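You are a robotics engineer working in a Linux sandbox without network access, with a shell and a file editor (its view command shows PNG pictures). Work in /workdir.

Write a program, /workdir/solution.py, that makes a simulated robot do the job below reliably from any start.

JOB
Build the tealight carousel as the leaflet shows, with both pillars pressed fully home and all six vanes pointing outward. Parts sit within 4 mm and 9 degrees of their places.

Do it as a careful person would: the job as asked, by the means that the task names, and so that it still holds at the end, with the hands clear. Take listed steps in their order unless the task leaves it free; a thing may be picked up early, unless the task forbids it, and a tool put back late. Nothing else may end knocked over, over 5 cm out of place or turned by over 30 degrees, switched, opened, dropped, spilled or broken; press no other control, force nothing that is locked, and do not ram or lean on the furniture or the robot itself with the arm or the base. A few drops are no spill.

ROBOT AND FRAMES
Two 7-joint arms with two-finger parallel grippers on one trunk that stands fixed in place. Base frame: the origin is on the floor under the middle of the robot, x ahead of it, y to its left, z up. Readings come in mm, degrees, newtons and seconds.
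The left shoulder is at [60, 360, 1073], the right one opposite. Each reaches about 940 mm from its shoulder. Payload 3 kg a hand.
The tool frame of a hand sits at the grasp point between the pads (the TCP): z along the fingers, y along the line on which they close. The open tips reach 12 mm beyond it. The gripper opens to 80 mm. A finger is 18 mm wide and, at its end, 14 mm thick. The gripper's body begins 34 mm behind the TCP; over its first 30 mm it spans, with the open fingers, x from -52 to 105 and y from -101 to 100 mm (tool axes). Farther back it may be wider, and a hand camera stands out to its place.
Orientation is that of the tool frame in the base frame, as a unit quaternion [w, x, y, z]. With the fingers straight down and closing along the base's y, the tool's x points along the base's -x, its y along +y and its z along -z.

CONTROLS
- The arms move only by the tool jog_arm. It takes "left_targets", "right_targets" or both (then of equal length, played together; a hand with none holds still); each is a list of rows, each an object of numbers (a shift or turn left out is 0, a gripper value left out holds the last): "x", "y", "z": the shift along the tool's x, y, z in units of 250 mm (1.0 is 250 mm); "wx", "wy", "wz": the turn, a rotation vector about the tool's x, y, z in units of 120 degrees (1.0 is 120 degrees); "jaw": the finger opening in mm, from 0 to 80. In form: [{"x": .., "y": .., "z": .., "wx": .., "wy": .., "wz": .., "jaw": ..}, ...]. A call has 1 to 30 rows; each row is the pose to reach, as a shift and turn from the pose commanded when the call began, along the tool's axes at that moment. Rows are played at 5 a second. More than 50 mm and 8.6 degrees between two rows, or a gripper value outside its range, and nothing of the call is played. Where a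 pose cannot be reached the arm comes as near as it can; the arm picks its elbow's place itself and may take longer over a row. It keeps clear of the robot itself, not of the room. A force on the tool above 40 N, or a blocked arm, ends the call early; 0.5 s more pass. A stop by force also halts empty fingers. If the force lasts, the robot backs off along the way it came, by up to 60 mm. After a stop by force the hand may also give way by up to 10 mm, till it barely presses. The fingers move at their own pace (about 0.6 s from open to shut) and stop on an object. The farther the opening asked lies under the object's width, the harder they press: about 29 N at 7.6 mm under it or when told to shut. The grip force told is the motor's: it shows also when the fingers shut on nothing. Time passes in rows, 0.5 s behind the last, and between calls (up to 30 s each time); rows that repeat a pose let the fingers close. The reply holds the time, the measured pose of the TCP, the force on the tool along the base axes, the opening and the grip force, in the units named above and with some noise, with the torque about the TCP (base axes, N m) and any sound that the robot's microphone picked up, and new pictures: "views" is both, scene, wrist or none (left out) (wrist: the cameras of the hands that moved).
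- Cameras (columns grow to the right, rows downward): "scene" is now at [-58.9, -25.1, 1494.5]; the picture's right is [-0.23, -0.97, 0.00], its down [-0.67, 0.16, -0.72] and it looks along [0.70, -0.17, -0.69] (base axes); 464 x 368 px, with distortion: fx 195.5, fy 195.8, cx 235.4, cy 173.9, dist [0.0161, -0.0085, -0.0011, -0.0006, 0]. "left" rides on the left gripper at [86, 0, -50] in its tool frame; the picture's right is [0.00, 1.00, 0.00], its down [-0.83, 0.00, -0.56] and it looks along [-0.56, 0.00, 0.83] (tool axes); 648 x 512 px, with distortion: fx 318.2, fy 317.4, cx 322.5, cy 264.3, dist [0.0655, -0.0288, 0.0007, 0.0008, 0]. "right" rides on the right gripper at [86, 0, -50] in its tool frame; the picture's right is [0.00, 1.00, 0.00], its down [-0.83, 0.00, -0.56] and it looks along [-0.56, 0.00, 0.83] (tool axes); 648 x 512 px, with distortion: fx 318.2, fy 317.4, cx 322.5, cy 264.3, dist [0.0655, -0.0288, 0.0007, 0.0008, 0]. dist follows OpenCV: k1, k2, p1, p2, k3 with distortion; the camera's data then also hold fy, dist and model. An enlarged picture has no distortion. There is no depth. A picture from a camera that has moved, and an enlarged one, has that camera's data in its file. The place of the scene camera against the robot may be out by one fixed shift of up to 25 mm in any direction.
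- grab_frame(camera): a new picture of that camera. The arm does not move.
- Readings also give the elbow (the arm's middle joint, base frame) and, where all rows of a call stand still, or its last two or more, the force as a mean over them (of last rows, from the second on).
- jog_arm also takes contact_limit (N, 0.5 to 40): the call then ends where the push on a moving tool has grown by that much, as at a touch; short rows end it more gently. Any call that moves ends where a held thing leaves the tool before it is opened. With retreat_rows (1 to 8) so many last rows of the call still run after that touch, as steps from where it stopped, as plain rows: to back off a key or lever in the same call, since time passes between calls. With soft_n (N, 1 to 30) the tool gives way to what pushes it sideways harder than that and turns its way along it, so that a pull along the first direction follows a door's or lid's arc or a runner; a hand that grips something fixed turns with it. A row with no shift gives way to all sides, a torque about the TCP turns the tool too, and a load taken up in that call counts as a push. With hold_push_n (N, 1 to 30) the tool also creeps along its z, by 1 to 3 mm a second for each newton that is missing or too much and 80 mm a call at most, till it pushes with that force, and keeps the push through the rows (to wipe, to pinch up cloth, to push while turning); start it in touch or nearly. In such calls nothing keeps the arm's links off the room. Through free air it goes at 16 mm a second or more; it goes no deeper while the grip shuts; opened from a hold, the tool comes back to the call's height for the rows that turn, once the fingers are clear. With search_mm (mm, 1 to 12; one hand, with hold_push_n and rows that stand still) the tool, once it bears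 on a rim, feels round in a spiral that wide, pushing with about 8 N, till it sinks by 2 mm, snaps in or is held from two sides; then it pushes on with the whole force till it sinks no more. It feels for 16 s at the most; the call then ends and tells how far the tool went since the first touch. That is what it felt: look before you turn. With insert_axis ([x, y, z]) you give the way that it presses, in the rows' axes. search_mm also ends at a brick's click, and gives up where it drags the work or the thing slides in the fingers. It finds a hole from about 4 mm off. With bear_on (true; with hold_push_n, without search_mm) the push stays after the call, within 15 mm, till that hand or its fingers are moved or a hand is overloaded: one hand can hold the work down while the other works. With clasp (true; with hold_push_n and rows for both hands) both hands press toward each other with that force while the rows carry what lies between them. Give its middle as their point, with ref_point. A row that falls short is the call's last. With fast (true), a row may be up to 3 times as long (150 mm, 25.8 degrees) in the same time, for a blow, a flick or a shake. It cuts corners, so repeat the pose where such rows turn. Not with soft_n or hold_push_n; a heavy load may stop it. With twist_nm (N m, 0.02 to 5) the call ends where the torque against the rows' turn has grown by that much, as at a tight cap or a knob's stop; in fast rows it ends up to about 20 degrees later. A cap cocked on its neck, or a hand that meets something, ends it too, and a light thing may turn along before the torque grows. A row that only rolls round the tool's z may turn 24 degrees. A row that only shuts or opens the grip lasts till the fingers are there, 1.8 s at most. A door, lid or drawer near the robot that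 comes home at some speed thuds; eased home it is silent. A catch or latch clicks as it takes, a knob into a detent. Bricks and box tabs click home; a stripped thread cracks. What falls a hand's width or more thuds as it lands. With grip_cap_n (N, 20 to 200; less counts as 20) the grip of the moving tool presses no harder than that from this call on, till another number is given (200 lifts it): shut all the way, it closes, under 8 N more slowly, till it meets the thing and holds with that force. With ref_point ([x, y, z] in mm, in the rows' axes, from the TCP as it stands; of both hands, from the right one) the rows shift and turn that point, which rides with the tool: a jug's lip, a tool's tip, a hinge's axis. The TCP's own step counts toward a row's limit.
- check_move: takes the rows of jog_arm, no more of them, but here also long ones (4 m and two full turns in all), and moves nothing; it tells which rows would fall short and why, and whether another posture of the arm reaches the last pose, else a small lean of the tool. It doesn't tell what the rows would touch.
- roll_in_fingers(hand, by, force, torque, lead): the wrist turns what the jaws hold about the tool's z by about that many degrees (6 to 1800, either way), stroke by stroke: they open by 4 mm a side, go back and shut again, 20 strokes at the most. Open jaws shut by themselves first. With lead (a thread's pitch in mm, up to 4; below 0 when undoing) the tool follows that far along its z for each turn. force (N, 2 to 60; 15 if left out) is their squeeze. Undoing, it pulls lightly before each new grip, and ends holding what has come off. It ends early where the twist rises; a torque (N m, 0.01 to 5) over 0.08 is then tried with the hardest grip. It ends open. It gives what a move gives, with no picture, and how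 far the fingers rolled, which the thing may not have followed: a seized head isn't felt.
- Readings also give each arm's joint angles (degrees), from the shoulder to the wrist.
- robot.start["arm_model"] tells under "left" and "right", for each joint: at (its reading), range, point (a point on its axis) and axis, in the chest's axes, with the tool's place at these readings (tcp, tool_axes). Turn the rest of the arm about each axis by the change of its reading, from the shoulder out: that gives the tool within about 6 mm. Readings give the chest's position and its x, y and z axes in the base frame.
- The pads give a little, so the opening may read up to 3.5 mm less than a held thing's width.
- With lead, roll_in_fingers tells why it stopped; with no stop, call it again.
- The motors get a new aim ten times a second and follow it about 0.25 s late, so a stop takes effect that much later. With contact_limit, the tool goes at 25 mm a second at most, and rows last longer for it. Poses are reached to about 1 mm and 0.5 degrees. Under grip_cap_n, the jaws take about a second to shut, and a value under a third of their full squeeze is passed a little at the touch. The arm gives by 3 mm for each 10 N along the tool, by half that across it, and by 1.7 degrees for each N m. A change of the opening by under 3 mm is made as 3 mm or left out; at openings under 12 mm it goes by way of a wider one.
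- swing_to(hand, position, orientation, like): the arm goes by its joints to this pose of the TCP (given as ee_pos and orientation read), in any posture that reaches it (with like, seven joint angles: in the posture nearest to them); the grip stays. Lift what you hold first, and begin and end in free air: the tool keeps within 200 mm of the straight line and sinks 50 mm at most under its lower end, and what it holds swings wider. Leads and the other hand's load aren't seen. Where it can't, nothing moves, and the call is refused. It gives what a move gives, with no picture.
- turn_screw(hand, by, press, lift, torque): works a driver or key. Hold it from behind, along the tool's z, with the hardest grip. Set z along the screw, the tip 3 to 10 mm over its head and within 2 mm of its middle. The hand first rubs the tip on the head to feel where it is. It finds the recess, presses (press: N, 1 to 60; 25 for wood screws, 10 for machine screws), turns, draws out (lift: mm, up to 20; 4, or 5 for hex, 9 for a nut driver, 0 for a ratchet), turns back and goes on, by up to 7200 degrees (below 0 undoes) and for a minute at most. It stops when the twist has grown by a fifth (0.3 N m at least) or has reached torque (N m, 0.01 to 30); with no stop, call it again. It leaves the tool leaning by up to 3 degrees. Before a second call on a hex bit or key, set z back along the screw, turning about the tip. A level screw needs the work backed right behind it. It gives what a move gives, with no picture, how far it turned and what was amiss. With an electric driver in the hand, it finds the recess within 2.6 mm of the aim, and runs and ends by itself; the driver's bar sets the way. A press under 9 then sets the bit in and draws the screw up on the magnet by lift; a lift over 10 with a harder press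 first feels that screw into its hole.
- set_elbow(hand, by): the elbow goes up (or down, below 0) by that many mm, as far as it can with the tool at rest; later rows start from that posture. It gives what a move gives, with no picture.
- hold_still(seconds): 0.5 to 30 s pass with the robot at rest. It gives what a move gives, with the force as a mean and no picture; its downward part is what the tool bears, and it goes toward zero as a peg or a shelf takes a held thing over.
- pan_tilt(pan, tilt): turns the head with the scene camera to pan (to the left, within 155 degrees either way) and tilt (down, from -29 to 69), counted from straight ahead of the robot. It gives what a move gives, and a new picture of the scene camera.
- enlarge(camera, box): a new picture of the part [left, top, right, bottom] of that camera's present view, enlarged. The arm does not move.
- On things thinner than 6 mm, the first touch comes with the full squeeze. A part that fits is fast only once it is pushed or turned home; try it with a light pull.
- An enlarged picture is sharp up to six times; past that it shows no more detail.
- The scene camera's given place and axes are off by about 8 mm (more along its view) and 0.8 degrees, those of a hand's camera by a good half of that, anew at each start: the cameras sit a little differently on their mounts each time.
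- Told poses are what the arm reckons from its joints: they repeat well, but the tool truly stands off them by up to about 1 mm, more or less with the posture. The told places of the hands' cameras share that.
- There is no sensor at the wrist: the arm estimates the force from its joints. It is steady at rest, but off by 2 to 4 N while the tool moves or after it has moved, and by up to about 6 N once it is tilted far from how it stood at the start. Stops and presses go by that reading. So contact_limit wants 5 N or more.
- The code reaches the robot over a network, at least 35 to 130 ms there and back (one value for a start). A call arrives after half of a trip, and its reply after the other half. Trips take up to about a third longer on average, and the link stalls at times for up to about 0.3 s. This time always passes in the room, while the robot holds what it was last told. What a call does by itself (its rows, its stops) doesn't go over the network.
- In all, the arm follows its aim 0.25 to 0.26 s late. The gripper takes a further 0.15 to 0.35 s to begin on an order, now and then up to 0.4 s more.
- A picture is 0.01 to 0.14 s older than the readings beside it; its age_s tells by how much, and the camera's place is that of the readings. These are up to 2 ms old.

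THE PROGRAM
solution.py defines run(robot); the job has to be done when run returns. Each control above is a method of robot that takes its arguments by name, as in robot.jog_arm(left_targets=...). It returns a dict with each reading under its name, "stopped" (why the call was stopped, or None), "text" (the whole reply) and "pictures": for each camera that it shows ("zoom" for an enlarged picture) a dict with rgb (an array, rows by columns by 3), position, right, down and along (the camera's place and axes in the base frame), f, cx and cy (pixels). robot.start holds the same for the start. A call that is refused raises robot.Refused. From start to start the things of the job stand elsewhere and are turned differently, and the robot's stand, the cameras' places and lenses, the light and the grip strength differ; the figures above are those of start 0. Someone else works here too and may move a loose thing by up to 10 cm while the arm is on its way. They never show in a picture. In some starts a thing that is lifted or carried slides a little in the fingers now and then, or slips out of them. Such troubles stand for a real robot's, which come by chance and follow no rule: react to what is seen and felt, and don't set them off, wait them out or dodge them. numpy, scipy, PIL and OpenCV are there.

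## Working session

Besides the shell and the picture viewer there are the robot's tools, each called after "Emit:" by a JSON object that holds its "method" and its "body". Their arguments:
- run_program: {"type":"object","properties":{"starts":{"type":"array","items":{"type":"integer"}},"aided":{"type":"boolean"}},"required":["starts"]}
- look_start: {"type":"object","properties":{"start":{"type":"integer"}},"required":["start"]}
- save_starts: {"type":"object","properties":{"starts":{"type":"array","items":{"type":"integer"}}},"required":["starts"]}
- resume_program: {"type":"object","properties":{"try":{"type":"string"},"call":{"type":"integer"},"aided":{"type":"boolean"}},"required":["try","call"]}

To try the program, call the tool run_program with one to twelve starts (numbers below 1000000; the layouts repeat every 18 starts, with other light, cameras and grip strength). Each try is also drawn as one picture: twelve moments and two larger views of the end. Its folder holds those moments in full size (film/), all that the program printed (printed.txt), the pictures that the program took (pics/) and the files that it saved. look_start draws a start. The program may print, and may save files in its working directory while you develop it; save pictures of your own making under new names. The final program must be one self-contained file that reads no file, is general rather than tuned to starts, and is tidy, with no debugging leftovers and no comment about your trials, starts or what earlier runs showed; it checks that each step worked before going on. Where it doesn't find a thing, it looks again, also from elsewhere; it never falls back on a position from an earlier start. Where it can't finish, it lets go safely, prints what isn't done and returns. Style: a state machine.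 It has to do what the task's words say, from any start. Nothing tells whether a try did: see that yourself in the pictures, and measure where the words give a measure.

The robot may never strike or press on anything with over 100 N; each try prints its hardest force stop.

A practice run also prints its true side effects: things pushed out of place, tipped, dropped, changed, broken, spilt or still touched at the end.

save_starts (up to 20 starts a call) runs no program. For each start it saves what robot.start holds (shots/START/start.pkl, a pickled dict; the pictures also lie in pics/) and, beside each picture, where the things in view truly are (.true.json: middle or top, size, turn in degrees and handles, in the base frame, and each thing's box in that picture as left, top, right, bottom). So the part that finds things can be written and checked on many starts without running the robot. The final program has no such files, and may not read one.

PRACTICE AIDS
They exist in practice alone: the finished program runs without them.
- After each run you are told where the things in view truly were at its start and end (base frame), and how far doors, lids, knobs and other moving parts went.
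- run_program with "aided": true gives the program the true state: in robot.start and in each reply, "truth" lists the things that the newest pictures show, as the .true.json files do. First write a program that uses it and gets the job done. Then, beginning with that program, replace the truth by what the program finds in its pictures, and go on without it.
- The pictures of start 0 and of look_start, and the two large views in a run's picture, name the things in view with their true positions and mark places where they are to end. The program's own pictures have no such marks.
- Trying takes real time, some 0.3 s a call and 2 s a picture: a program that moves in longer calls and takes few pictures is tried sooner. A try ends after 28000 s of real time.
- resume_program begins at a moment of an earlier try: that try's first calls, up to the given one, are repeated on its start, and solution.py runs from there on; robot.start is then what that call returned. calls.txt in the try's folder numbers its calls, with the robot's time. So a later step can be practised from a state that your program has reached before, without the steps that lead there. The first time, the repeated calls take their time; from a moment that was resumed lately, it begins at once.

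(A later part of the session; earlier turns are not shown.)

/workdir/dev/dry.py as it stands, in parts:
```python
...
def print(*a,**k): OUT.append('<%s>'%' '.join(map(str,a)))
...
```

Emit:
{"method": "run_program", "body": {"starts": [132,133,134,135,136,137,138,139,140,141,142,143]}}

```text
start 132: the program ran to its end; ended at 1621 s after 976 calls; force stops 0; side effects: none; picture: runs/049_start132/film.png
truly, at the start (base frame, mm): carousel base middle [811.0, -263.0, 755.0], turned -91.0 degrees; scented tealight middle [668.0, -266.0, 748.0], turned -57.0 degrees; scented tealight middle [599.0, 112.0, 748.0], turned 157.0 degrees; scented tealight middle [646.0, -78.0, 748.0], turned -17.0 degrees; scented tealight middle [650.0, -195.0, 748.0], turned -76.0 degrees; finial middle [737.0, -104.0, 753.0], turned -166.0 degrees; fir tree middle [909.0, 101.0, 772.0], turned 63.0 degrees; finial middle [562.0, -49.0, 753.0], turned 53.0 degrees; fir tree middle [748.0, 69.0, 772.0], turned 39.0 degrees; turntable middle [859.0, -107.0, 833.0], turned 131.0 degrees; cross beam middle [595.0, -241.0, 745.0], turned -88.0 degrees; rotor hub middle [611.0, 34.0, 760.0], turned -174.0 degrees; vane middle [620.0, -453.0, 764.0], turned -90.0 degrees; vane middle [671.0, -509.0, 750.0], turned -103.0 degrees; vane middle [724.0, -453.0, 764.0], turned -90.0 degrees; vane middle [636.0, -367.0, 750.0], turned -30.0 degrees
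truly, at the end (base frame, mm): carousel base middle [811.0, -263.0, 755.0], turned -91.0 degrees; scented tealight middle [750.0, -302.0, 772.0], turned -61.0 degrees; scented tealight middle [751.0, -222.0, 772.0], turned 125.0 degrees; scented tealight middle [871.0, -305.0, 772.0], turned -62.0 degrees; scented tealight middle [872.0, -225.0, 772.0], turned 180.0 degrees; finial middle [810.0, -334.0, 915.0], turned -98.0 degrees; fir tree middle [781.0, -261.0, 802.0], turned -171.0 degrees; finial middle [813.0, -190.0, 915.0], turned 102.0 degrees; fir tree middle [841.0, -264.0, 802.0], turned -133.0 degrees; turntable middle [811.0, -263.0, 849.0], turned 88.0 degrees; cross beam middle [811.0, -262.0, 897.0], turned -91.0 degrees; rotor hub middle [811.0, -262.0, 958.0], turned 148.0 degrees; vane middle [809.0, -327.0, 954.0], turned -92.0 degrees; vane middle [754.0, -293.0, 954.0], turned -152.0 degrees; vane middle [756.0, -227.0, 954.0], turned 148.0 degrees; vane middle [867.0, -297.0, 954.0], turned -32.0 degrees
While in state 'approach': the tealight is not where it was.
While in state 'single_out': there is no way to get at a tree.
The carousel is built.

start 133: the program ran to its end; ended at 1527 s after 908 calls; force stops 0; side effects: none; picture: runs/049_start133/film.png
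truly, at the start (base frame, mm): carousel base middle [814.0, -245.0, 755.0], turned -90.0 degrees; scented tealight middle [761.0, -99.0, 748.0], turned -173.0 degrees; scented tealight middle [645.0, -286.0, 748.0], turned 131.0 degrees; scented tealight middle [818.0, 60.0, 748.0], turned -51.0 degrees; scented tealight middle [669.0, -102.0, 748.0], turned -79.0 degrees; finial middle [637.0, -607.0, 753.0], turned 48.0 degrees; fir tree middle [627.0, 123.0, 772.0], turned -30.0 degrees; finial middle [631.0, -362.0, 753.0], turned 157.0 degrees; fir tree middle [716.0, 50.0, 772.0], turned 122.0 degrees; turntable middle [865.0, -25.0, 848.0], turned -90.0 degrees; cross beam middle [580.0, -223.0, 745.0], turned -87.0 degrees; rotor hub middle [609.0, -12.0, 760.0], turned -111.0 degrees; vane middle [620.0, -453.0, 764.0], turned -90.0 degrees; vane middle [672.0, -453.0, 764.0], turned -90.0 degrees; vane middle [724.0, -453.0, 764.0], turned -90.0 degrees; vane middle [774.0, -522.0, 750.0], turned -109.0 degrees
truly, at the end (base frame, mm): carousel base middle [814.0, -245.0, 755.0], turned -90.0 degrees; scented tealight middle [753.0, -204.0, 772.0], turned 171.0 degrees; scented tealight middle [875.0, -205.0, 772.0], turned -98.0 degrees; scented tealight middle [753.0, -284.0, 772.0], turned 21.0 degrees; scented tealight middle [874.0, -284.0, 772.0], turned -174.0 degrees; finial middle [815.0, -172.0, 915.0], turned -159.0 degrees; fir tree middle [784.0, -245.0, 802.0], turned -155.0 degrees; finial middle [813.0, -316.0, 915.0], turned -167.0 degrees; fir tree middle [843.0, -244.0, 802.0], turned -35.0 degrees; turntable middle [814.0, -244.0, 849.0], turned 91.0 degrees; cross beam middle [814.0, -244.0, 897.0], turned -90.0 degrees; rotor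 hub middle [814.0, -244.0, 958.0], turned -148.0 degrees; vane middle [816.0, -309.0, 954.0], turned -88.0 degrees; vane middle [758.0, -279.0, 954.0], turned -148.0 degrees; vane middle [871.0, -275.0, 954.0], turned -28.0 degrees; vane middle [869.0, -210.0, 954.0], turned 32.0 degrees
The carousel is built.

start 134: the program ran to its end; ended at 1633 s after 987 calls; force stops 1, the hardest at 40 N; side effects: none; picture: runs/049_start134/film.png
truly, at the start (base frame, mm): carousel base middle [822.0, -254.0, 755.0], turned -92.0 degrees; scented tealight middle [672.0, -302.0, 748.0], turned 174.0 degrees; scented tealight middle [679.0, 78.0, 748.0], turned 25.0 degrees; scented tealight middle [747.0, -105.0, 748.0], turned -122.0 degrees; scented tealight middle [657.0, -201.0, 748.0], turned -90.0 degrees; finial middle [635.0, -106.0, 753.0], turned 0.0 degrees; fir tree middle [785.0, 49.0, 772.0], turned 72.0 degrees; finial middle [735.0, 60.0, 753.0], turned 74.0 degrees; fir tree middle [583.0, 98.0, 772.0], turned -3.0 degrees; turntable middle [865.0, -25.0, 848.0], turned -90.0 degrees; cross beam middle [573.0, -239.0, 745.0], turned 91.0 degrees; rotor hub middle [623.0, -9.0, 760.0], turned -100.0 degrees; vane middle [582.0, -455.0, 757.0], turned 38.0 degrees; vane middle [672.0, -453.0, 764.0], turned -90.0 degrees; vane middle [599.0, -196.0, 746.0], turned 80.0 degrees; vane middle [776.0, -453.0, 764.0], turned -90.0 degrees
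truly, at the end (base frame, mm): carousel base middle [822.0, -254.0, 755.0], turned -92.0 degrees; scented tealight middle [881.0, -296.0, 772.0], turned 73.0 degrees; scented tealight middle [762.0, -210.0, 772.0], turned 41.0 degrees; scented tealight middle [760.0, -291.0, 772.0], turned -136.0 degrees; scented tealight middle [885.0, -216.0, 772.0], turned 29.0 degrees; finial middle [821.0, -325.0, 915.0], turned 18.0 degrees; fir tree middle [852.0, -254.0, 802.0], turned -87.0 degrees; finial middle [826.0, -182.0, 915.0], turned 109.0 degrees; fir tree middle [793.0, -252.0, 802.0], turned -149.0 degrees; turntable middle [823.0, -253.0, 849.0], turned 88.0 degrees; cross beam middle [823.0, -253.0, 897.0], turned 88.0 degrees; rotor hub middle [823.0, -253.0, 958.0], turned -154.0 degrees; vane middle [819.0, -319.0, 954.0], turned -94.0 degrees; vane middle [765.0, -282.0, 955.0], turned -154.0 degrees; vane middle [769.0, -217.0, 954.0], turned 146.0 degrees; vane middle [878.0, -290.0, 954.0], turned -34.0 degrees
While in state 'hand_over': the vane can't be made out between the hands.
While in state 'approach': the vane is not where it was.
The carousel is built.

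start 135: the program ran to its end; ended at 1473 s after 911 calls; force stops 0; side effects: none; picture: runs/049_start135/film.png
truly, at the start (base frame, mm): carousel base middle [773.0, -239.0, 755.0], turned -86.0 degrees; scented tealight middle [583.0, -80.0, 748.0], turned 107.0 degrees; scented tealight middle [728.0, 55.0, 748.0], turned -107.0 degrees; scented tealight middle [658.0, -91.0, 748.0], turned 43.0 degrees; scented tealight middle [641.0, 41.0, 748.0], turned 74.0 degrees; finial middle [741.0, -102.0, 753.0], turned -99.0 degrees; fir tree middle [621.0, 139.0, 772.0], turned 17.0 degrees; finial middle [784.0, -376.0, 753.0], turned 65.0 degrees; fir tree middle [608.0, -18.0, 772.0], turned 158.0 degrees; turntable middle [869.0, -110.0, 833.0], turned -31.0 degrees; cross beam middle [587.0, -206.0, 745.0], turned -94.0 degrees; rotor hub middle [881.0, 68.0, 760.0], turned 156.0 degrees; vane middle [830.0, -583.0, 750.0], turned -35.0 degrees; vane middle [672.0, -453.0, 764.0], turned -90.0 degrees; vane middle [562.0, -321.0, 750.0], turned 74.0 degrees; vane middle [776.0, -453.0, 764.0], turned -90.0 degrees
truly, at the end (base frame, mm): carousel base middle [773.0, -239.0, 755.0], turned -86.0 degrees; scented tealight middle [832.0, -195.0, 772.0], turned 17.0 degrees; scented tealight middle [710.0, -203.0, 772.0], turned 166.0 degrees; scented tealight middle [837.0, -274.0, 772.0], turned 80.0 degrees; scented tealight middle [715.0, -283.0, 772.0], turned 29.0 degrees; finial middle [779.0, -311.0, 915.0], turned -87.0 degrees; fir tree middle [803.0, -236.0, 802.0], turned 109.0 degrees; finial middle [770.0, -167.0, 915.0], turned 61.0 degrees; fir tree middle [743.0, -241.0, 802.0], turned -167.0 degrees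; turntable middle [774.0, -239.0, 849.0], turned -85.0 degrees; cross beam middle [775.0, -239.0, 897.0], turned -86.0 degrees; rotor hub middle [775.0, -239.0, 958.0], turned 155.0 degrees; vane middle [828.0, -201.0, 954.0], turned 35.0 degrees; vane middle [715.0, -212.0, 955.0], turned 155.0 degrees; vane middle [769.0, -174.0, 954.0], turned 95.0 degrees; vane middle [781.0, -304.0, 954.0], turned -85.0 degrees
The carousel is built.

start 136: the program ran to its end; ended at 1640 s after 1009 calls; force stops 0; side effects: none; picture: runs/049_start136/film.png
truly, at the start (base frame, mm): carousel base middle [800.0, -245.0, 755.0], turned -90.0 degrees; scented tealight middle [835.0, -92.0, 748.0], turned -179.0 degrees; scented tealight middle [610.0, -64.0, 748.0], turned 151.0 degrees; scented tealight middle [732.0, 81.0, 748.0], turned -6.0 degrees; scented tealight middle [594.0, -370.0, 748.0], turned 10.0 degrees; finial middle [773.0, -368.0, 753.0], turned 64.0 degrees; fir tree middle [672.0, -98.0, 772.0], turned 117.0 degrees; finial middle [714.0, -375.0, 753.0], turned 80.0 degrees; fir tree middle [812.0, 47.0, 772.0], turned -4.0 degrees; turntable middle [931.0, 49.0, 845.0], turned 15.0 degrees; cross beam middle [638.0, -236.0, 745.0], turned -101.0 degrees; rotor hub middle [644.0, 71.0, 760.0], turned -20.0 degrees; vane middle [618.0, -572.0, 750.0], turned -119.0 degrees; vane middle [672.0, -453.0, 764.0], turned -90.0 degrees; vane middle [724.0, -453.0, 764.0], turned -90.0 degrees; vane middle [776.0, -453.0, 764.0], turned -90.0 degrees
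truly, at the end (base frame, mm): carousel base middle [800.0, -245.0, 755.0], turned -90.0 degrees; scented tealight middle [739.0, -205.0, 772.0], turned -148.0 degrees; scented tealight middle [862.0, -285.0, 772.0], turned 142.0 degrees; scented tealight middle [861.0, -205.0, 772.0], turned -33.0 degrees; scented tealight middle [739.0, -285.0, 772.0], turned -19.0 degrees; finial middle [800.0, -173.0, 915.0], turned 47.0 degrees; fir tree middle [829.0, -245.0, 802.0], turned -147.0 degrees; finial middle [800.0, -317.0, 915.0], turned 87.0 degrees; fir tree middle [770.0, -245.0, 802.0], turned 147.0 degrees; turntable middle [800.0, -245.0, 849.0], turned 90.0 degrees; cross beam middle [800.0, -245.0, 897.0], turned -90.0 degrees; rotor hub middle [800.0, -245.0, 958.0], turned -30.0 degrees; vane middle [856.0, -278.0, 954.0], turned -30.0 degrees; vane middle [743.0, -278.0, 954.0], turned -150.0 degrees; vane middle [800.0, -310.0, 954.0], turned -90.0 degrees; vane middle [743.0, -212.0, 954.0], turned 150.0 degrees
The carousel is built.

start 137: the program ran to its end; ended at 1539 s after 943 calls; force stops 0; side effects: none; picture: runs/049_start137/film.png
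truly, at the start (base frame, mm): carousel base middle [800.0, -245.0, 755.0], turned -90.0 degrees; scented tealight middle [656.0, -325.0, 748.0], turned 38.0 degrees; scented tealight middle [573.0, -52.0, 748.0], turned -157.0 degrees; scented tealight middle [881.0, 82.0, 748.0], turned 137.0 degrees; scented tealight middle [658.0, -172.0, 748.0], turned -80.0 degrees; finial middle [555.0, -321.0, 753.0], turned 18.0 degrees; fir tree middle [642.0, 74.0, 772.0], turned -165.0 degrees; finial middle [810.0, -378.0, 753.0], turned 3.0 degrees; fir tree middle [638.0, -54.0, 772.0], turned 97.0 degrees; turntable middle [865.0, -25.0, 848.0], turned -90.0 degrees; cross beam middle [600.0, -245.0, 745.0], turned -90.0 degrees; rotor hub middle [709.0, -97.0, 760.0], turned -179.0 degrees; vane middle [602.0, -505.0, 750.0], turned -108.0 degrees; vane middle [756.0, -579.0, 750.0], turned 3.0 degrees; vane middle [724.0, -453.0, 764.0], turned -90.0 degrees; vane middle [776.0, -453.0, 764.0], turned -90.0 degrees
truly, at the end (base frame, mm): carousel base middle [800.0, -245.0, 755.0], turned -90.0 degrees; scented tealight middle [861.0, -205.0, 772.0], turned 7.0 degrees; scented tealight middle [739.0, -205.0, 772.0], turned -148.0 degrees; scented tealight middle [861.0, -285.0, 772.0], turned -97.0 degrees; scented tealight middle [740.0, -285.0, 772.0], turned -98.0 degrees; finial middle [801.0, -316.0, 915.0], turned 52.0 degrees; fir tree middle [771.0, -244.0, 802.0], turned -143.0 degrees; finial middle [801.0, -172.0, 915.0], turned -1.0 degrees; fir tree middle [830.0, -245.0, 802.0], turned 174.0 degrees; turntable middle [801.0, -244.0, 849.0], turned 89.0 degrees; cross beam middle [801.0, -244.0, 897.0], turned -90.0 degrees; rotor hub middle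 [801.0, -244.0, 958.0], turned 149.0 degrees; vane middle [858.0, -212.0, 954.0], turned 29.0 degrees; vane middle [802.0, -178.0, 954.0], turned 89.0 degrees; vane middle [800.0, -309.0, 955.0], turned -91.0 degrees; vane middle [744.0, -275.0, 955.0], turned -151.0 degrees
The carousel is built.

start 138: the program ran to its end; ended at 1450 s after 907 calls; force stops 0; side effects: none; picture: runs/049_start138/film.png
truly, at the start (base frame, mm): carousel base middle [823.0, -162.0, 755.0], turned -90.0 degrees; scented tealight middle [625.0, -18.0, 748.0], turned -69.0 degrees; scented tealight middle [769.0, -23.0, 748.0], turned -171.0 degrees; scented tealight middle [580.0, 137.0, 748.0], turned -23.0 degrees; scented tealight middle [668.0, -125.0, 748.0], turned -79.0 degrees; finial middle [617.0, -525.0, 753.0], turned 46.0 degrees; fir tree middle [609.0, 41.0, 772.0], turned -90.0 degrees; finial middle [729.0, -297.0, 753.0], turned 176.0 degrees; fir tree middle [777.0, 67.0, 772.0], turned -14.0 degrees; turntable middle [930.0, 140.0, 833.0], turned -100.0 degrees; cross beam middle [589.0, -196.0, 745.0], turned -85.0 degrees; rotor hub middle [662.0, 108.0, 760.0], turned 92.0 degrees; vane middle [620.0, -403.0, 764.0], turned -90.0 degrees; vane middle [672.0, -403.0, 764.0], turned -90.0 degrees; vane middle [724.0, -403.0, 764.0], turned -90.0 degrees; vane middle [571.0, -281.0, 750.0], turned 74.0 degrees
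truly, at the end (base frame, mm): carousel base middle [823.0, -162.0, 755.0], turned -90.0 degrees; scented tealight middle [884.0, -203.0, 772.0], turned -152.0 degrees; scented tealight middle [763.0, -122.0, 772.0], turned -176.0 degrees; scented tealight middle [885.0, -123.0, 772.0], turned -85.0 degrees; scented tealight middle [762.0, -201.0, 772.0], turned -97.0 degrees; finial middle [824.0, -89.0, 915.0], turned -176.0 degrees; fir tree middle [853.0, -161.0, 802.0], turned 128.0 degrees; finial middle [823.0, -233.0, 915.0], turned -146.0 degrees; fir tree middle [794.0, -162.0, 802.0], turned -20.0 degrees; turntable middle [823.0, -162.0, 849.0], turned 91.0 degrees; cross beam middle [824.0, -161.0, 897.0], turned 89.0 degrees; rotor hub middle [824.0, -161.0, 958.0], turned 90.0 degrees; vane middle [768.0, -128.0, 954.0], turned 150.0 degrees; vane middle [767.0, -193.0, 955.0], turned -150.0 degrees; vane middle [823.0, -226.0, 955.0], turned -90.0 degrees; vane middle [824.0, -96.0, 953.0], turned 90.0 degrees
The carousel is built.

start 139: the program ran to its end; ended at 1513 s after 943 calls; force stops 0; side effects: none; picture: runs/049_start139/film.png
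truly, at the start (base frame, mm): carousel base middle [818.0, -218.0, 755.0], turned -96.0 degrees; scented tealight middle [598.0, -107.0, 748.0], turned -83.0 degrees; scented tealight middle [794.0, 80.0, 748.0], turned 162.0 degrees; scented tealight middle [670.0, -89.0, 748.0], turned -172.0 degrees; scented tealight middle [658.0, -203.0, 748.0], turned -73.0 degrees; finial middle [683.0, -542.0, 753.0], turned -70.0 degrees; fir tree middle [851.0, -62.0, 772.0], turned 42.0 degrees; finial middle [649.0, -146.0, 753.0], turned -48.0 degrees; fir tree middle [675.0, 43.0, 772.0], turned 128.0 degrees; turntable middle [898.0, 42.0, 845.0], turned 147.0 degrees; cross beam middle [604.0, -240.0, 745.0], turned -88.0 degrees; rotor hub middle [587.0, -17.0, 760.0], turned 72.0 degrees; vane middle [629.0, -326.0, 750.0], turned -171.0 degrees; vane middle [672.0, -453.0, 764.0], turned -90.0 degrees; vane middle [724.0, -453.0, 764.0], turned -90.0 degrees; vane middle [776.0, -453.0, 764.0], turned -90.0 degrees
truly, at the end (base frame, mm): carousel base middle [818.0, -218.0, 755.0], turned -96.0 degrees; scented tealight middle [762.0, -173.0, 772.0], turned -103.0 degrees; scented tealight middle [884.0, -184.0, 772.0], turned 97.0 degrees; scented tealight middle [754.0, -252.0, 772.0], turned -147.0 degrees; scented tealight middle [875.0, -264.0, 772.0], turned 168.0 degrees; finial middle [826.0, -146.0, 915.0], turned 73.0 degrees; fir tree middle [848.0, -221.0, 802.0], turned 168.0 degrees; finial middle [811.0, -290.0, 915.0], turned -46.0 degrees; fir tree middle [789.0, -215.0, 802.0], turned 105.0 degrees; turntable middle [818.0, -218.0, 849.0], turned -96.0 degrees; cross beam middle [818.0, -218.0, 897.0], turned -96.0 degrees; rotor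 hub middle [819.0, -218.0, 958.0], turned 23.0 degrees; vane middle [826.0, -154.0, 954.0], turned 83.0 degrees; vane middle [759.0, -244.0, 954.0], turned -157.0 degrees; vane middle [811.0, -283.0, 954.0], turned -97.0 degrees; vane middle [871.0, -258.0, 954.0], turned -37.0 degrees
The carousel is built.

start 140: the program ran to its end; ended at 1407 s after 876 calls; force stops 0; side effects: none; picture: runs/049_start140/film.png
truly, at the start (base frame, mm): carousel base middle [803.0, -245.0, 755.0], turned -91.0 degrees; scented tealight middle [615.0, -95.0, 748.0], turned -92.0 degrees; scented tealight middle [761.0, 59.0, 748.0], turned -125.0 degrees; scented tealight middle [595.0, 120.0, 748.0], turned -81.0 degrees; scented tealight middle [707.0, -88.0, 748.0], turned -120.0 degrees; finial middle [780.0, -114.0, 753.0], turned 4.0 degrees; fir tree middle [689.0, 41.0, 772.0], turned 147.0 degrees; finial middle [569.0, -404.0, 753.0], turned -131.0 degrees; fir tree middle [686.0, 105.0, 772.0], turned 63.0 degrees; turntable middle [865.0, -25.0, 848.0], turned -90.0 degrees; cross beam middle [628.0, -239.0, 745.0], turned -78.0 degrees; rotor hub middle [618.0, 16.0, 760.0], turned -95.0 degrees; vane middle [620.0, -453.0, 764.0], turned -90.0 degrees; vane middle [672.0, -453.0, 764.0], turned -90.0 degrees; vane middle [724.0, -453.0, 764.0], turned -90.0 degrees; vane middle [819.0, -526.0, 750.0], turned -101.0 degrees
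truly, at the end (base frame, mm): carousel base middle [803.0, -245.0, 755.0], turned -91.0 degrees; scented tealight middle [865.0, -206.0, 772.0], turned 169.0 degrees; scented tealight middle [864.0, -287.0, 772.0], turned -175.0 degrees; scented tealight middle [743.0, -204.0, 772.0], turned -157.0 degrees; scented tealight middle [741.0, -284.0, 772.0], turned -143.0 degrees; finial middle [805.0, -173.0, 915.0], turned 21.0 degrees; fir tree middle [774.0, -245.0, 802.0], turned 130.0 degrees; finial middle [803.0, -318.0, 915.0], turned -73.0 degrees; fir tree middle [834.0, -246.0, 802.0], turned 151.0 degrees; turntable middle [804.0, -245.0, 849.0], turned 89.0 degrees; cross beam middle [804.0, -245.0, 897.0], turned -91.0 degrees; rotor hub middle [804.0, -245.0, 958.0], turned -151.0 degrees; vane middle [803.0, -310.0, 954.0], turned -91.0 degrees; vane middle [747.0, -277.0, 954.0], turned -151.0 degrees; vane middle [748.0, -212.0, 954.0], turned 149.0 degrees; vane middle [861.0, -213.0, 954.0], turned 29.0 degrees
The carousel is built.

start 141: the program ran to its end; ended at 1641 s after 964 calls; force stops 0; side effects: none; picture: runs/049_start141/film.png
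truly, at the start (base frame, mm): carousel base middle [808.0, -218.0, 755.0], turned -88.0 degrees; scented tealight middle [619.0, 85.0, 748.0], turned -29.0 degrees; scented tealight middle [779.0, -33.0, 748.0], turned 10.0 degrees; scented tealight middle [867.0, -24.0, 748.0], turned 40.0 degrees; scented tealight middle [654.0, -184.0, 748.0], turned -96.0 degrees; finial middle [771.0, 86.0, 753.0], turned 121.0 degrees; fir tree middle [679.0, -37.0, 772.0], turned 111.0 degrees; finial middle [664.0, -315.0, 753.0], turned 73.0 degrees; fir tree middle [741.0, 139.0, 772.0], turned 12.0 degrees; turntable middle [879.0, 115.0, 845.0], turned -70.0 degrees; cross beam middle [603.0, -166.0, 745.0], turned -88.0 degrees; rotor hub middle [609.0, -3.0, 760.0], turned -160.0 degrees; vane middle [608.0, -482.0, 750.0], turned 67.0 degrees; vane middle [658.0, -441.0, 750.0], turned -105.0 degrees; vane middle [561.0, -156.0, 750.0], turned 63.0 degrees; vane middle [577.0, -266.0, 750.0], turned 59.0 degrees
truly, at the end (base frame, mm): carousel base middle [808.0, -218.0, 755.0], turned -88.0 degrees; scented tealight middle [749.0, -260.0, 772.0], turned -66.0 degrees; scented tealight middle [867.0, -177.0, 772.0], turned -83.0 degrees; scented tealight middle [746.0, -180.0, 772.0], turned -83.0 degrees; scented tealight middle [871.0, -256.0, 772.0], turned 117.0 degrees; finial middle [806.0, -146.0, 915.0], turned -178.0 degrees; fir tree middle [778.0, -217.0, 802.0], turned 9.0 degrees; finial middle [812.0, -291.0, 915.0], turned 93.0 degrees; fir tree middle [838.0, -219.0, 802.0], turned -173.0 degrees; turntable middle [808.0, -218.0, 849.0], turned 88.0 degrees; cross beam middle [809.0, -219.0, 897.0], turned 92.0 degrees; rotor hub middle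 [809.0, -218.0, 958.0], turned 150.0 degrees; vane middle [866.0, -185.0, 954.0], turned 30.0 degrees; vane middle [809.0, -153.0, 954.0], turned 90.0 degrees; vane middle [753.0, -251.0, 954.0], turned -150.0 degrees; vane middle [810.0, -284.0, 954.0], turned -90.0 degrees
The carousel is built.

start 142: the program ran to its end; ended at 1897 s after 1138 calls; force stops 0; side effects: none; picture: runs/049_start142/film.png
truly, at the start (base frame, mm): carousel base middle [806.0, -274.0, 755.0], turned -89.0 degrees; scented tealight middle [591.0, -89.0, 748.0], turned 21.0 degrees; scented tealight middle [775.0, -115.0, 748.0], turned -105.0 degrees; scented tealight middle [718.0, 81.0, 748.0], turned -65.0 degrees; scented tealight middle [689.0, -124.0, 748.0], turned -167.0 degrees; finial middle [630.0, -8.0, 753.0], turned 128.0 degrees; fir tree middle [568.0, 7.0, 772.0], turned -14.0 degrees; finial middle [674.0, -474.0, 753.0], turned 87.0 degrees; fir tree middle [811.0, 72.0, 772.0], turned 109.0 degrees; turntable middle [865.0, -25.0, 848.0], turned -90.0 degrees; cross beam middle [588.0, -253.0, 745.0], turned -84.0 degrees; rotor hub middle [603.0, 75.0, 760.0], turned 87.0 degrees; vane middle [675.0, -220.0, 750.0], turned 69.0 degrees; vane middle [565.0, -324.0, 750.0], turned 86.0 degrees; vane middle [611.0, -492.0, 750.0], turned 100.0 degrees; vane middle [776.0, -453.0, 764.0], turned -90.0 degrees
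truly, at the end (base frame, mm): carousel base middle [806.0, -274.0, 755.0], turned -89.0 degrees; scented tealight middle [866.0, -233.0, 772.0], turned 117.0 degrees; scented tealight middle [746.0, -315.0, 772.0], turned -122.0 degrees; scented tealight middle [744.0, -235.0, 772.0], turned -52.0 degrees; scented tealight middle [868.0, -313.0, 772.0], turned 121.0 degrees; finial middle [809.0, -346.0, 915.0], turned -178.0 degrees; fir tree middle [777.0, -276.0, 802.0], turned 28.0 degrees; finial middle [806.0, -202.0, 915.0], turned 127.0 degrees; fir tree middle [836.0, -273.0, 802.0], turned -79.0 degrees; turntable middle [807.0, -274.0, 849.0], turned 92.0 degrees; cross beam middle [807.0, -274.0, 897.0], turned -89.0 degrees; rotor hub middle [807.0, -274.0, 958.0], turned 32.0 degrees; vane middle [865.0, -305.0, 954.0], turned -28.0 degrees; vane middle [752.0, -309.0, 954.0], turned -148.0 degrees; vane middle [749.0, -243.0, 954.0], turned 152.0 degrees; vane middle [809.0, -339.0, 954.0], turned -88.0 degrees
While in state 'hand_over': no free way for the left arm.
The carousel is built.

start 143: the program ran to its end; ended at 1554 s after 909 calls; force stops 0; side effects: none; picture: runs/049_start143/film.png
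truly, at the start (base frame, mm): carousel base middle [800.0, -245.0, 755.0], turned -90.0 degrees; scented tealight middle [577.0, -72.0, 748.0], turned -80.0 degrees; scented tealight middle [819.0, -106.0, 748.0], turned -96.0 degrees; scented tealight middle [642.0, -243.0, 748.0], turned 169.0 degrees; scented tealight middle [688.0, -109.0, 748.0], turned 175.0 degrees; finial middle [605.0, -9.0, 753.0], turned 164.0 degrees; fir tree middle [888.0, -60.0, 772.0], turned -145.0 degrees; finial middle [721.0, -573.0, 753.0], turned -169.0 degrees; fir tree middle [688.0, 75.0, 772.0], turned 37.0 degrees; turntable middle [790.0, 60.0, 845.0], turned -49.0 degrees; cross beam middle [584.0, -208.0, 745.0], turned -95.0 degrees; rotor hub middle [585.0, 93.0, 760.0], turned 57.0 degrees; vane middle [582.0, -362.0, 750.0], turned 82.0 degrees; vane middle [672.0, -453.0, 764.0], turned -90.0 degrees; vane middle [724.0, -453.0, 764.0], turned -90.0 degrees; vane middle [712.0, -369.0, 750.0], turned 163.0 degrees
truly, at the end (base frame, mm): carousel base middle [800.0, -245.0, 755.0], turned -90.0 degrees; scented tealight middle [861.0, -205.0, 772.0], turned 144.0 degrees; scented tealight middle [739.0, -205.0, 772.0], turned -101.0 degrees; scented tealight middle [740.0, -285.0, 772.0], turned 148.0 degrees; scented tealight middle [861.0, -285.0, 772.0], turned 94.0 degrees; finial middle [800.0, -173.0, 915.0], turned 155.0 degrees; fir tree middle [830.0, -245.0, 802.0], turned -44.0 degrees; finial middle [800.0, -317.0, 915.0], turned -18.0 degrees; fir tree middle [770.0, -244.0, 802.0], turned 16.0 degrees; turntable middle [800.0, -245.0, 849.0], turned 89.0 degrees; cross beam middle [800.0, -245.0, 897.0], turned -90.0 degrees; rotor hub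 middle [800.0, -245.0, 958.0], turned 31.0 degrees; vane middle [856.0, -212.0, 954.0], turned 31.0 degrees; vane middle [744.0, -278.0, 954.0], turned -149.0 degrees; vane middle [801.0, -310.0, 954.0], turned -89.0 degrees; vane middle [799.0, -180.0, 954.0], turned 91.0 degrees
While in state 'approach': the finial is not where it was.
The carousel is built.
```

```bash
cd /workdir && ls runs/049_start134 runs/049_start134/film | head -40; for r in 049_start134 048_start121 048_start127; do echo "== $r"; cat runs/$r/printed.txt; grep -niE "stop|force|left the tool|thud|block" runs/$r/calls.txt | grep -viE "contact_limit|touch" | cut -c1-260 | head -12; done; cat dev/lg.py | head -30
```

```text
runs/049_start134:
calls.txt
film
film.png
pics
printed.txt
solution.py

runs/049_start134/film:
00_0s.png
01_35s.png
02_114s.png
03_169s.png
04_264s.png
05_368s.png
06_569s.png
07_783s.png
08_973s.png
09_1137s.png
10_1399s.png
11_1633s.png
== 049_start134
While in state 'hand_over': the vane can't be made out between the hands.
While in state 'approach': the vane is not where it was.
The carousel is built.
== 048_start121
While in state 'release': the hub doesn't sit right.
While in state 'grasp': the right hand was held up: stopped in row 12 (right hand): the force on the tool passed its limit at 40 N (the readings are from after the stop); the commanded pose is now the measured one.
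The carousel is built.
== 048_start127
While in state 'grasp': the right hand has lost its load.
The carousel is built.
"""lg.py RUN [a b]: anomalies, or the lines of calls a..b"""
import sys,re,glob
for d in sorted(glob.glob('/workdir/runs/'+sys.argv[1]+'*')):
    L=open(d+'/log.txt').read().split('\n'); print('==',d[14:]); n=0; cur=''
    for l in L:
        m=re.match(r' *(\d+) +\d+s (.*)',l)
        if m: n=int(m[1])
        s=re.sub(r' *(\d+) +\d+s +',r'\1 ',l,count=1); s=re.sub(r'-?\b0\.0\b(?!\d)','0',s)
        if len(sys.argv)>2:
            if int(sys.argv[2])<=n<=int(sys.argv[3]): print(s[:230])
            continue
        if m and m[2].startswith('APPROACH'): cur=m[2].split()[2]
        sup=[float(x) for x in re.findall(r'[a-z]{3,4} (\d\.\d\d) \[',l)]
        if l.startswith('While') or 'Not in' in l or 'built' in l or 'Error' in l or 'end;' in l or 'dev stop' in l or 'DRAG' in l or 'SQUARE' in l: print(n,s[:130])
        elif 'STOP' in l and 'contact' not in l: print(cur,s[:130])
        elif 'STOP' in l and cur!='pillar': print(cur,s.replace('jog_arm stopped ','')[:70])
        elif sup and min(sup)<0.55: print(s[:170])
        elif 'confirm' in l and 'gone [] moved []' not in l: print(s[:250])
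```

View /workdir/runs/049_start134/film.png

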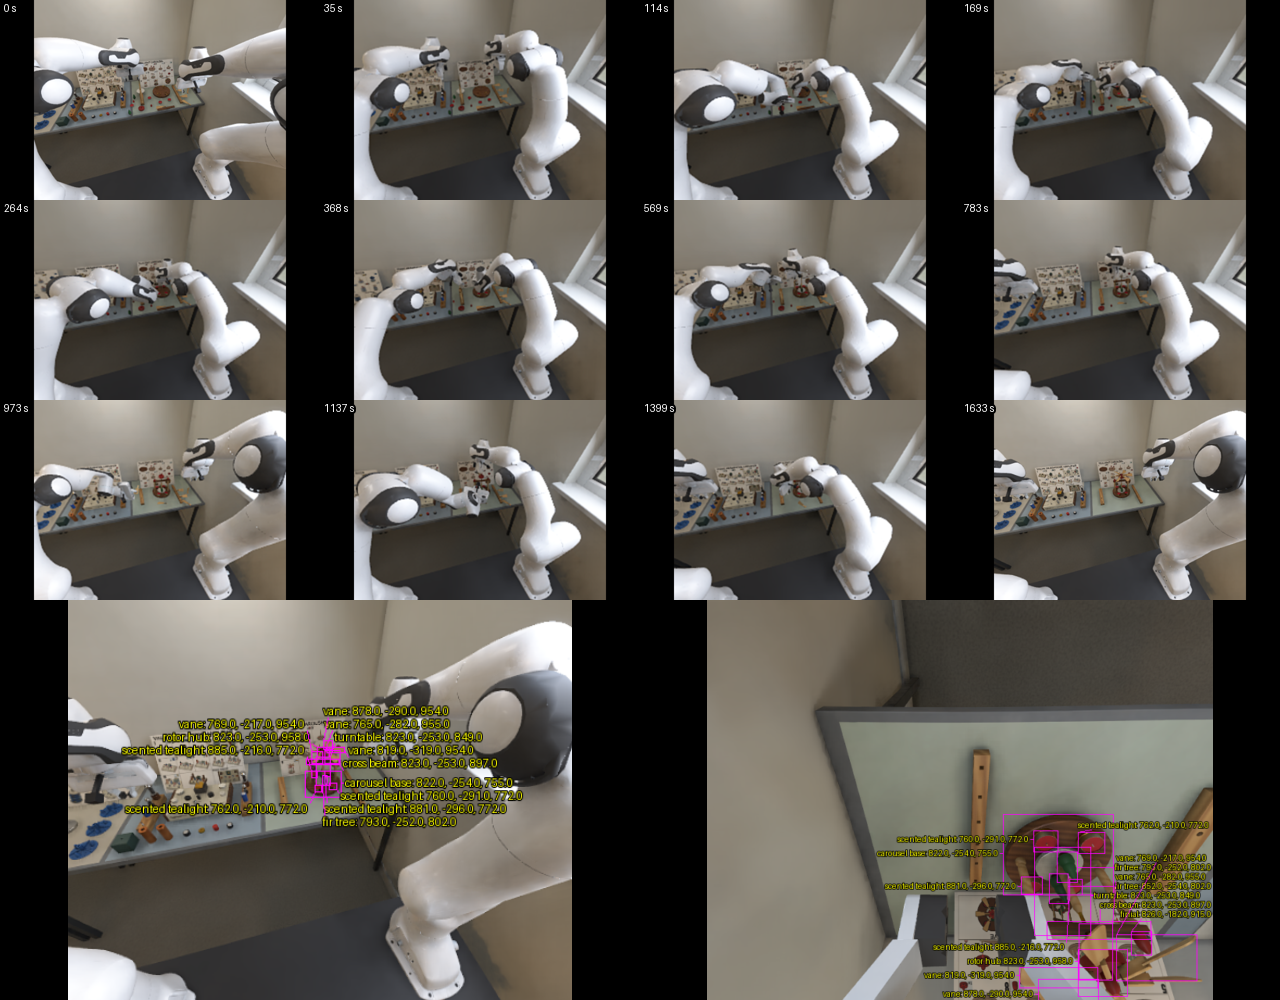

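```bash
cd /workdir && ls runs/049_start134/pics | tail -8; ls runs/049_start134/pics | wc -l; head -5 runs/049_start134/calls.txt | cut -c1-250; echo; grep -n "" runs/049_start134/calls.txt | sed -n '1,3p' | cut -c1-100; cut -c1-400 runs/049_start134/calls.txt | grep -iE "40|limit" | grep -viE "contact_limit" | head -5; cat runs/049_start134/pics/$(ls runs/049_start134/pics | grep json | tail -1) | head -c 800
```

```text
991_zoom.json
991_zoom.png
996_zoom.json
996_zoom.png
997_zoom.json
997_zoom.png
998_zoom.json
998_zoom.png
570
1 1.7 s jog_arm
2 2.8 s hold_still
3 2.9 s enlarge
4 5.1 s jog_arm
5 6.2 s hold_still

1:1 1.7 s jog_arm
2:2 2.8 s hold_still
3:3 2.9 s enlarge
40 90.8 s jog_arm
140 230.1 s jog_arm
147 240.2 s jog_arm
240 376.1 s jog_arm
255 401.5 s jog_arm
{"position": [838.7, 18.7, 1093.4], "right": [0.7764, -0.3397, 0.5308], "down": [-0.6055, -0.1691, 0.7777], "along": [-0.1745, -0.9252, -0.337], "f": 1263.9, "cx": 432.0, "cy": 291.5, "age_s": 0.103}
```

```bash
cd /workdir && cat > /tmp/mont.py <<'E'
import glob,os,re,sys
from PIL import Image,ImageDraw
tiles=[]
for s in range(132,144):
    d=f'runs/049_start{s}/pics'
    fs=sorted(glob.glob(d+'/*.png'),key=lambda f:int(os.path.basename(f).split('_')[0]))
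    print(s,[os.path.basename(f) for f in fs[-8:]])
    tiles.append((s,fs[-8:]))
W,H=240,180
im=Image.new('RGB',(W*6,H*4))
for r,(s,fs) in enumerate(tiles[:4]):
    for c,f in enumerate(fs[-6:]):
        t=Image.open(f).convert('RGB'); t.thumbnail((W,H)); ImageDraw.Draw(t).text((3,3),f'{s} {os.path.basename(f)}',fill='yellow'); im.paste(t,(c*W,r*H))
im.save('/tmp/last_pics.png')
E
python3 /tmp/mont.py
```

```text
132 ['1006_zoom.png', '1009_zoom.png', '1012_zoom.png', '1018_zoom.png', '1022_zoom.png', '1026_zoom.png', '1029_zoom.png', '1033_zoom.png']
133 ['939_zoom.png', '942_zoom.png', '945_zoom.png', '949_zoom.png', '953_zoom.png', '957_zoom.png', '961_zoom.png', '965_zoom.png']
134 ['1019_zoom.png', '1022_zoom.png', '1025_zoom.png', '1030_zoom.png', '1033_zoom.png', '1036_zoom.png', '1040_zoom.png', '1045_zoom.png']
135 ['945_zoom.png', '948_zoom.png', '951_zoom.png', '955_zoom.png', '958_zoom.png', '961_zoom.png', '964_zoom.png', '968_zoom.png']
136 ['1042_zoom.png', '1045_zoom.png', '1048_zoom.png', '1053_zoom.png', '1057_zoom.png', '1061_zoom.png', '1064_zoom.png', '1068_zoom.png']
137 ['970_zoom.png', '973_zoom.png', '976_zoom.png', '982_zoom.png', '986_zoom.png', '990_zoom.png', '993_zoom.png', '997_zoom.png']
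138 ['935_zoom.png', '938_zoom.png', '941_zoom.png', '945_zoom.png', '949_zoom.png', '953_zoom.png', '957_zoom.png', '963_zoom.png']
139 ['970_zoom.png', '973_zoom.png', '977_zoom.png', '983_zoom.png', '987_zoom.png', '991_zoom.png', '995_zoom.png', '1000_zoom.png']
140 ['900_zoom.png', '903_zoom.png', '906_zoom.png', '911_zoom.png', '916_zoom.png', '919_zoom.png', '924_zoom.png', '930_zoom.png']
141 ['997_zoom.png', '1000_zoom.png', '1003_zoom.png', '1007_zoom.png', '1010_zoom.png', '1014_zoom.png', '1017_zoom.png', '1022_zoom.png']
142 ['1174_zoom.png', '1177_zoom.png', '1180_zoom.png', '1185_zoom.png', '1188_zoom.png', '1192_zoom.png', '1196_zoom.png', '1200_zoom.png']
143 ['943_zoom.png', '947_zoom.png', '950_zoom.png', '954_zoom.png', '957_zoom.png', '961_zoom.png', '964_zoom.png', '968_zoom.png']
```

View /tmp/last_pics.png

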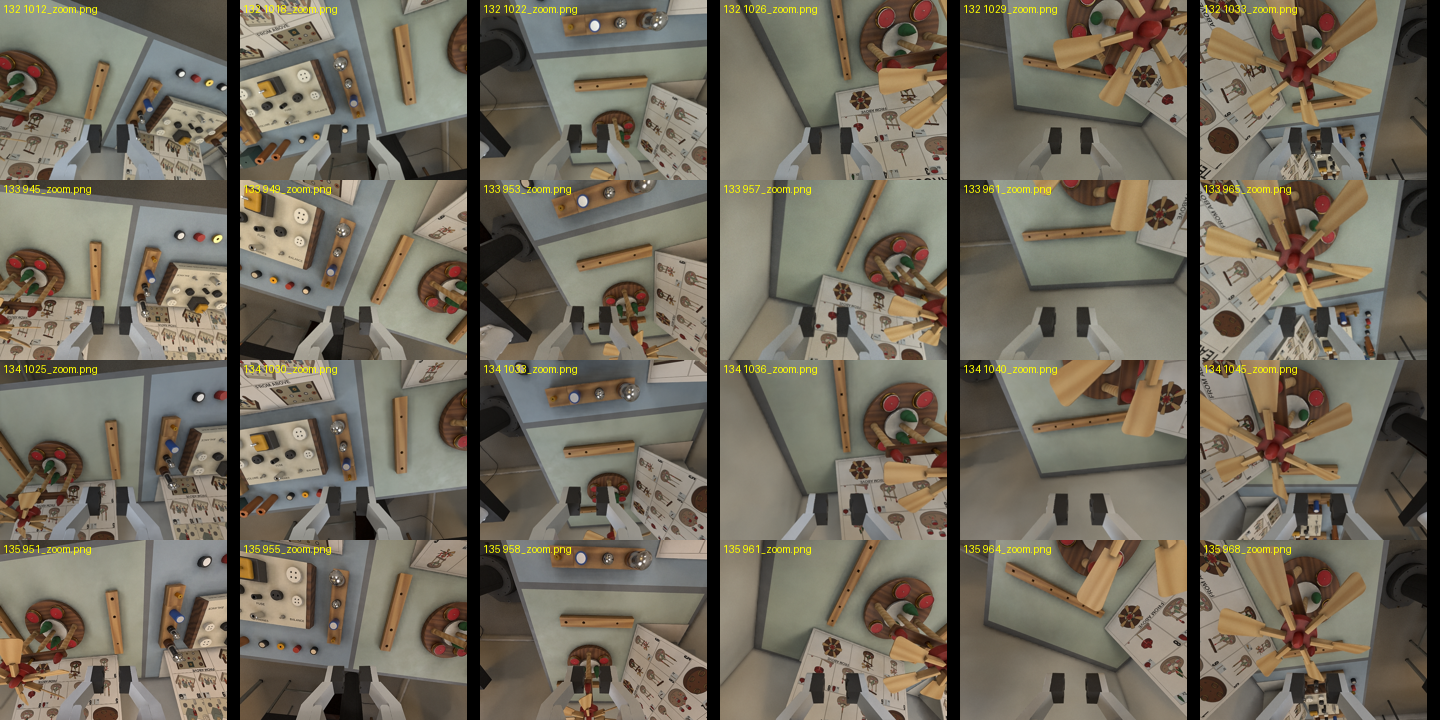

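```bash
cd /workdir && cat > /tmp/mont.py <<'E'
import glob,os
from PIL import Image,ImageDraw
for run,starts in (('048',range(120,132)),('049',range(132,144))):
    W,H=400,316
    im=Image.new('RGB',(W*4,H*3))
    for i,s in enumerate(starts):
        fs=sorted(glob.glob(f'runs/{run}_start{s}/pics/*.png'),key=lambda f:int(os.path.basename(f).split('_')[0]))
        if not fs: print('none',s); continue
        t=Image.open(fs[-1]).convert('RGB'); t.thumbnail((W,H)); ImageDraw.Draw(t).text((3,3),str(s),fill='yellow'); im.paste(t,(i%4*W,i//4*H))
    im.save(f'/tmp/rotors_{run}.png')
E
python3 /tmp/mont.py
```

```text
(no output)
```

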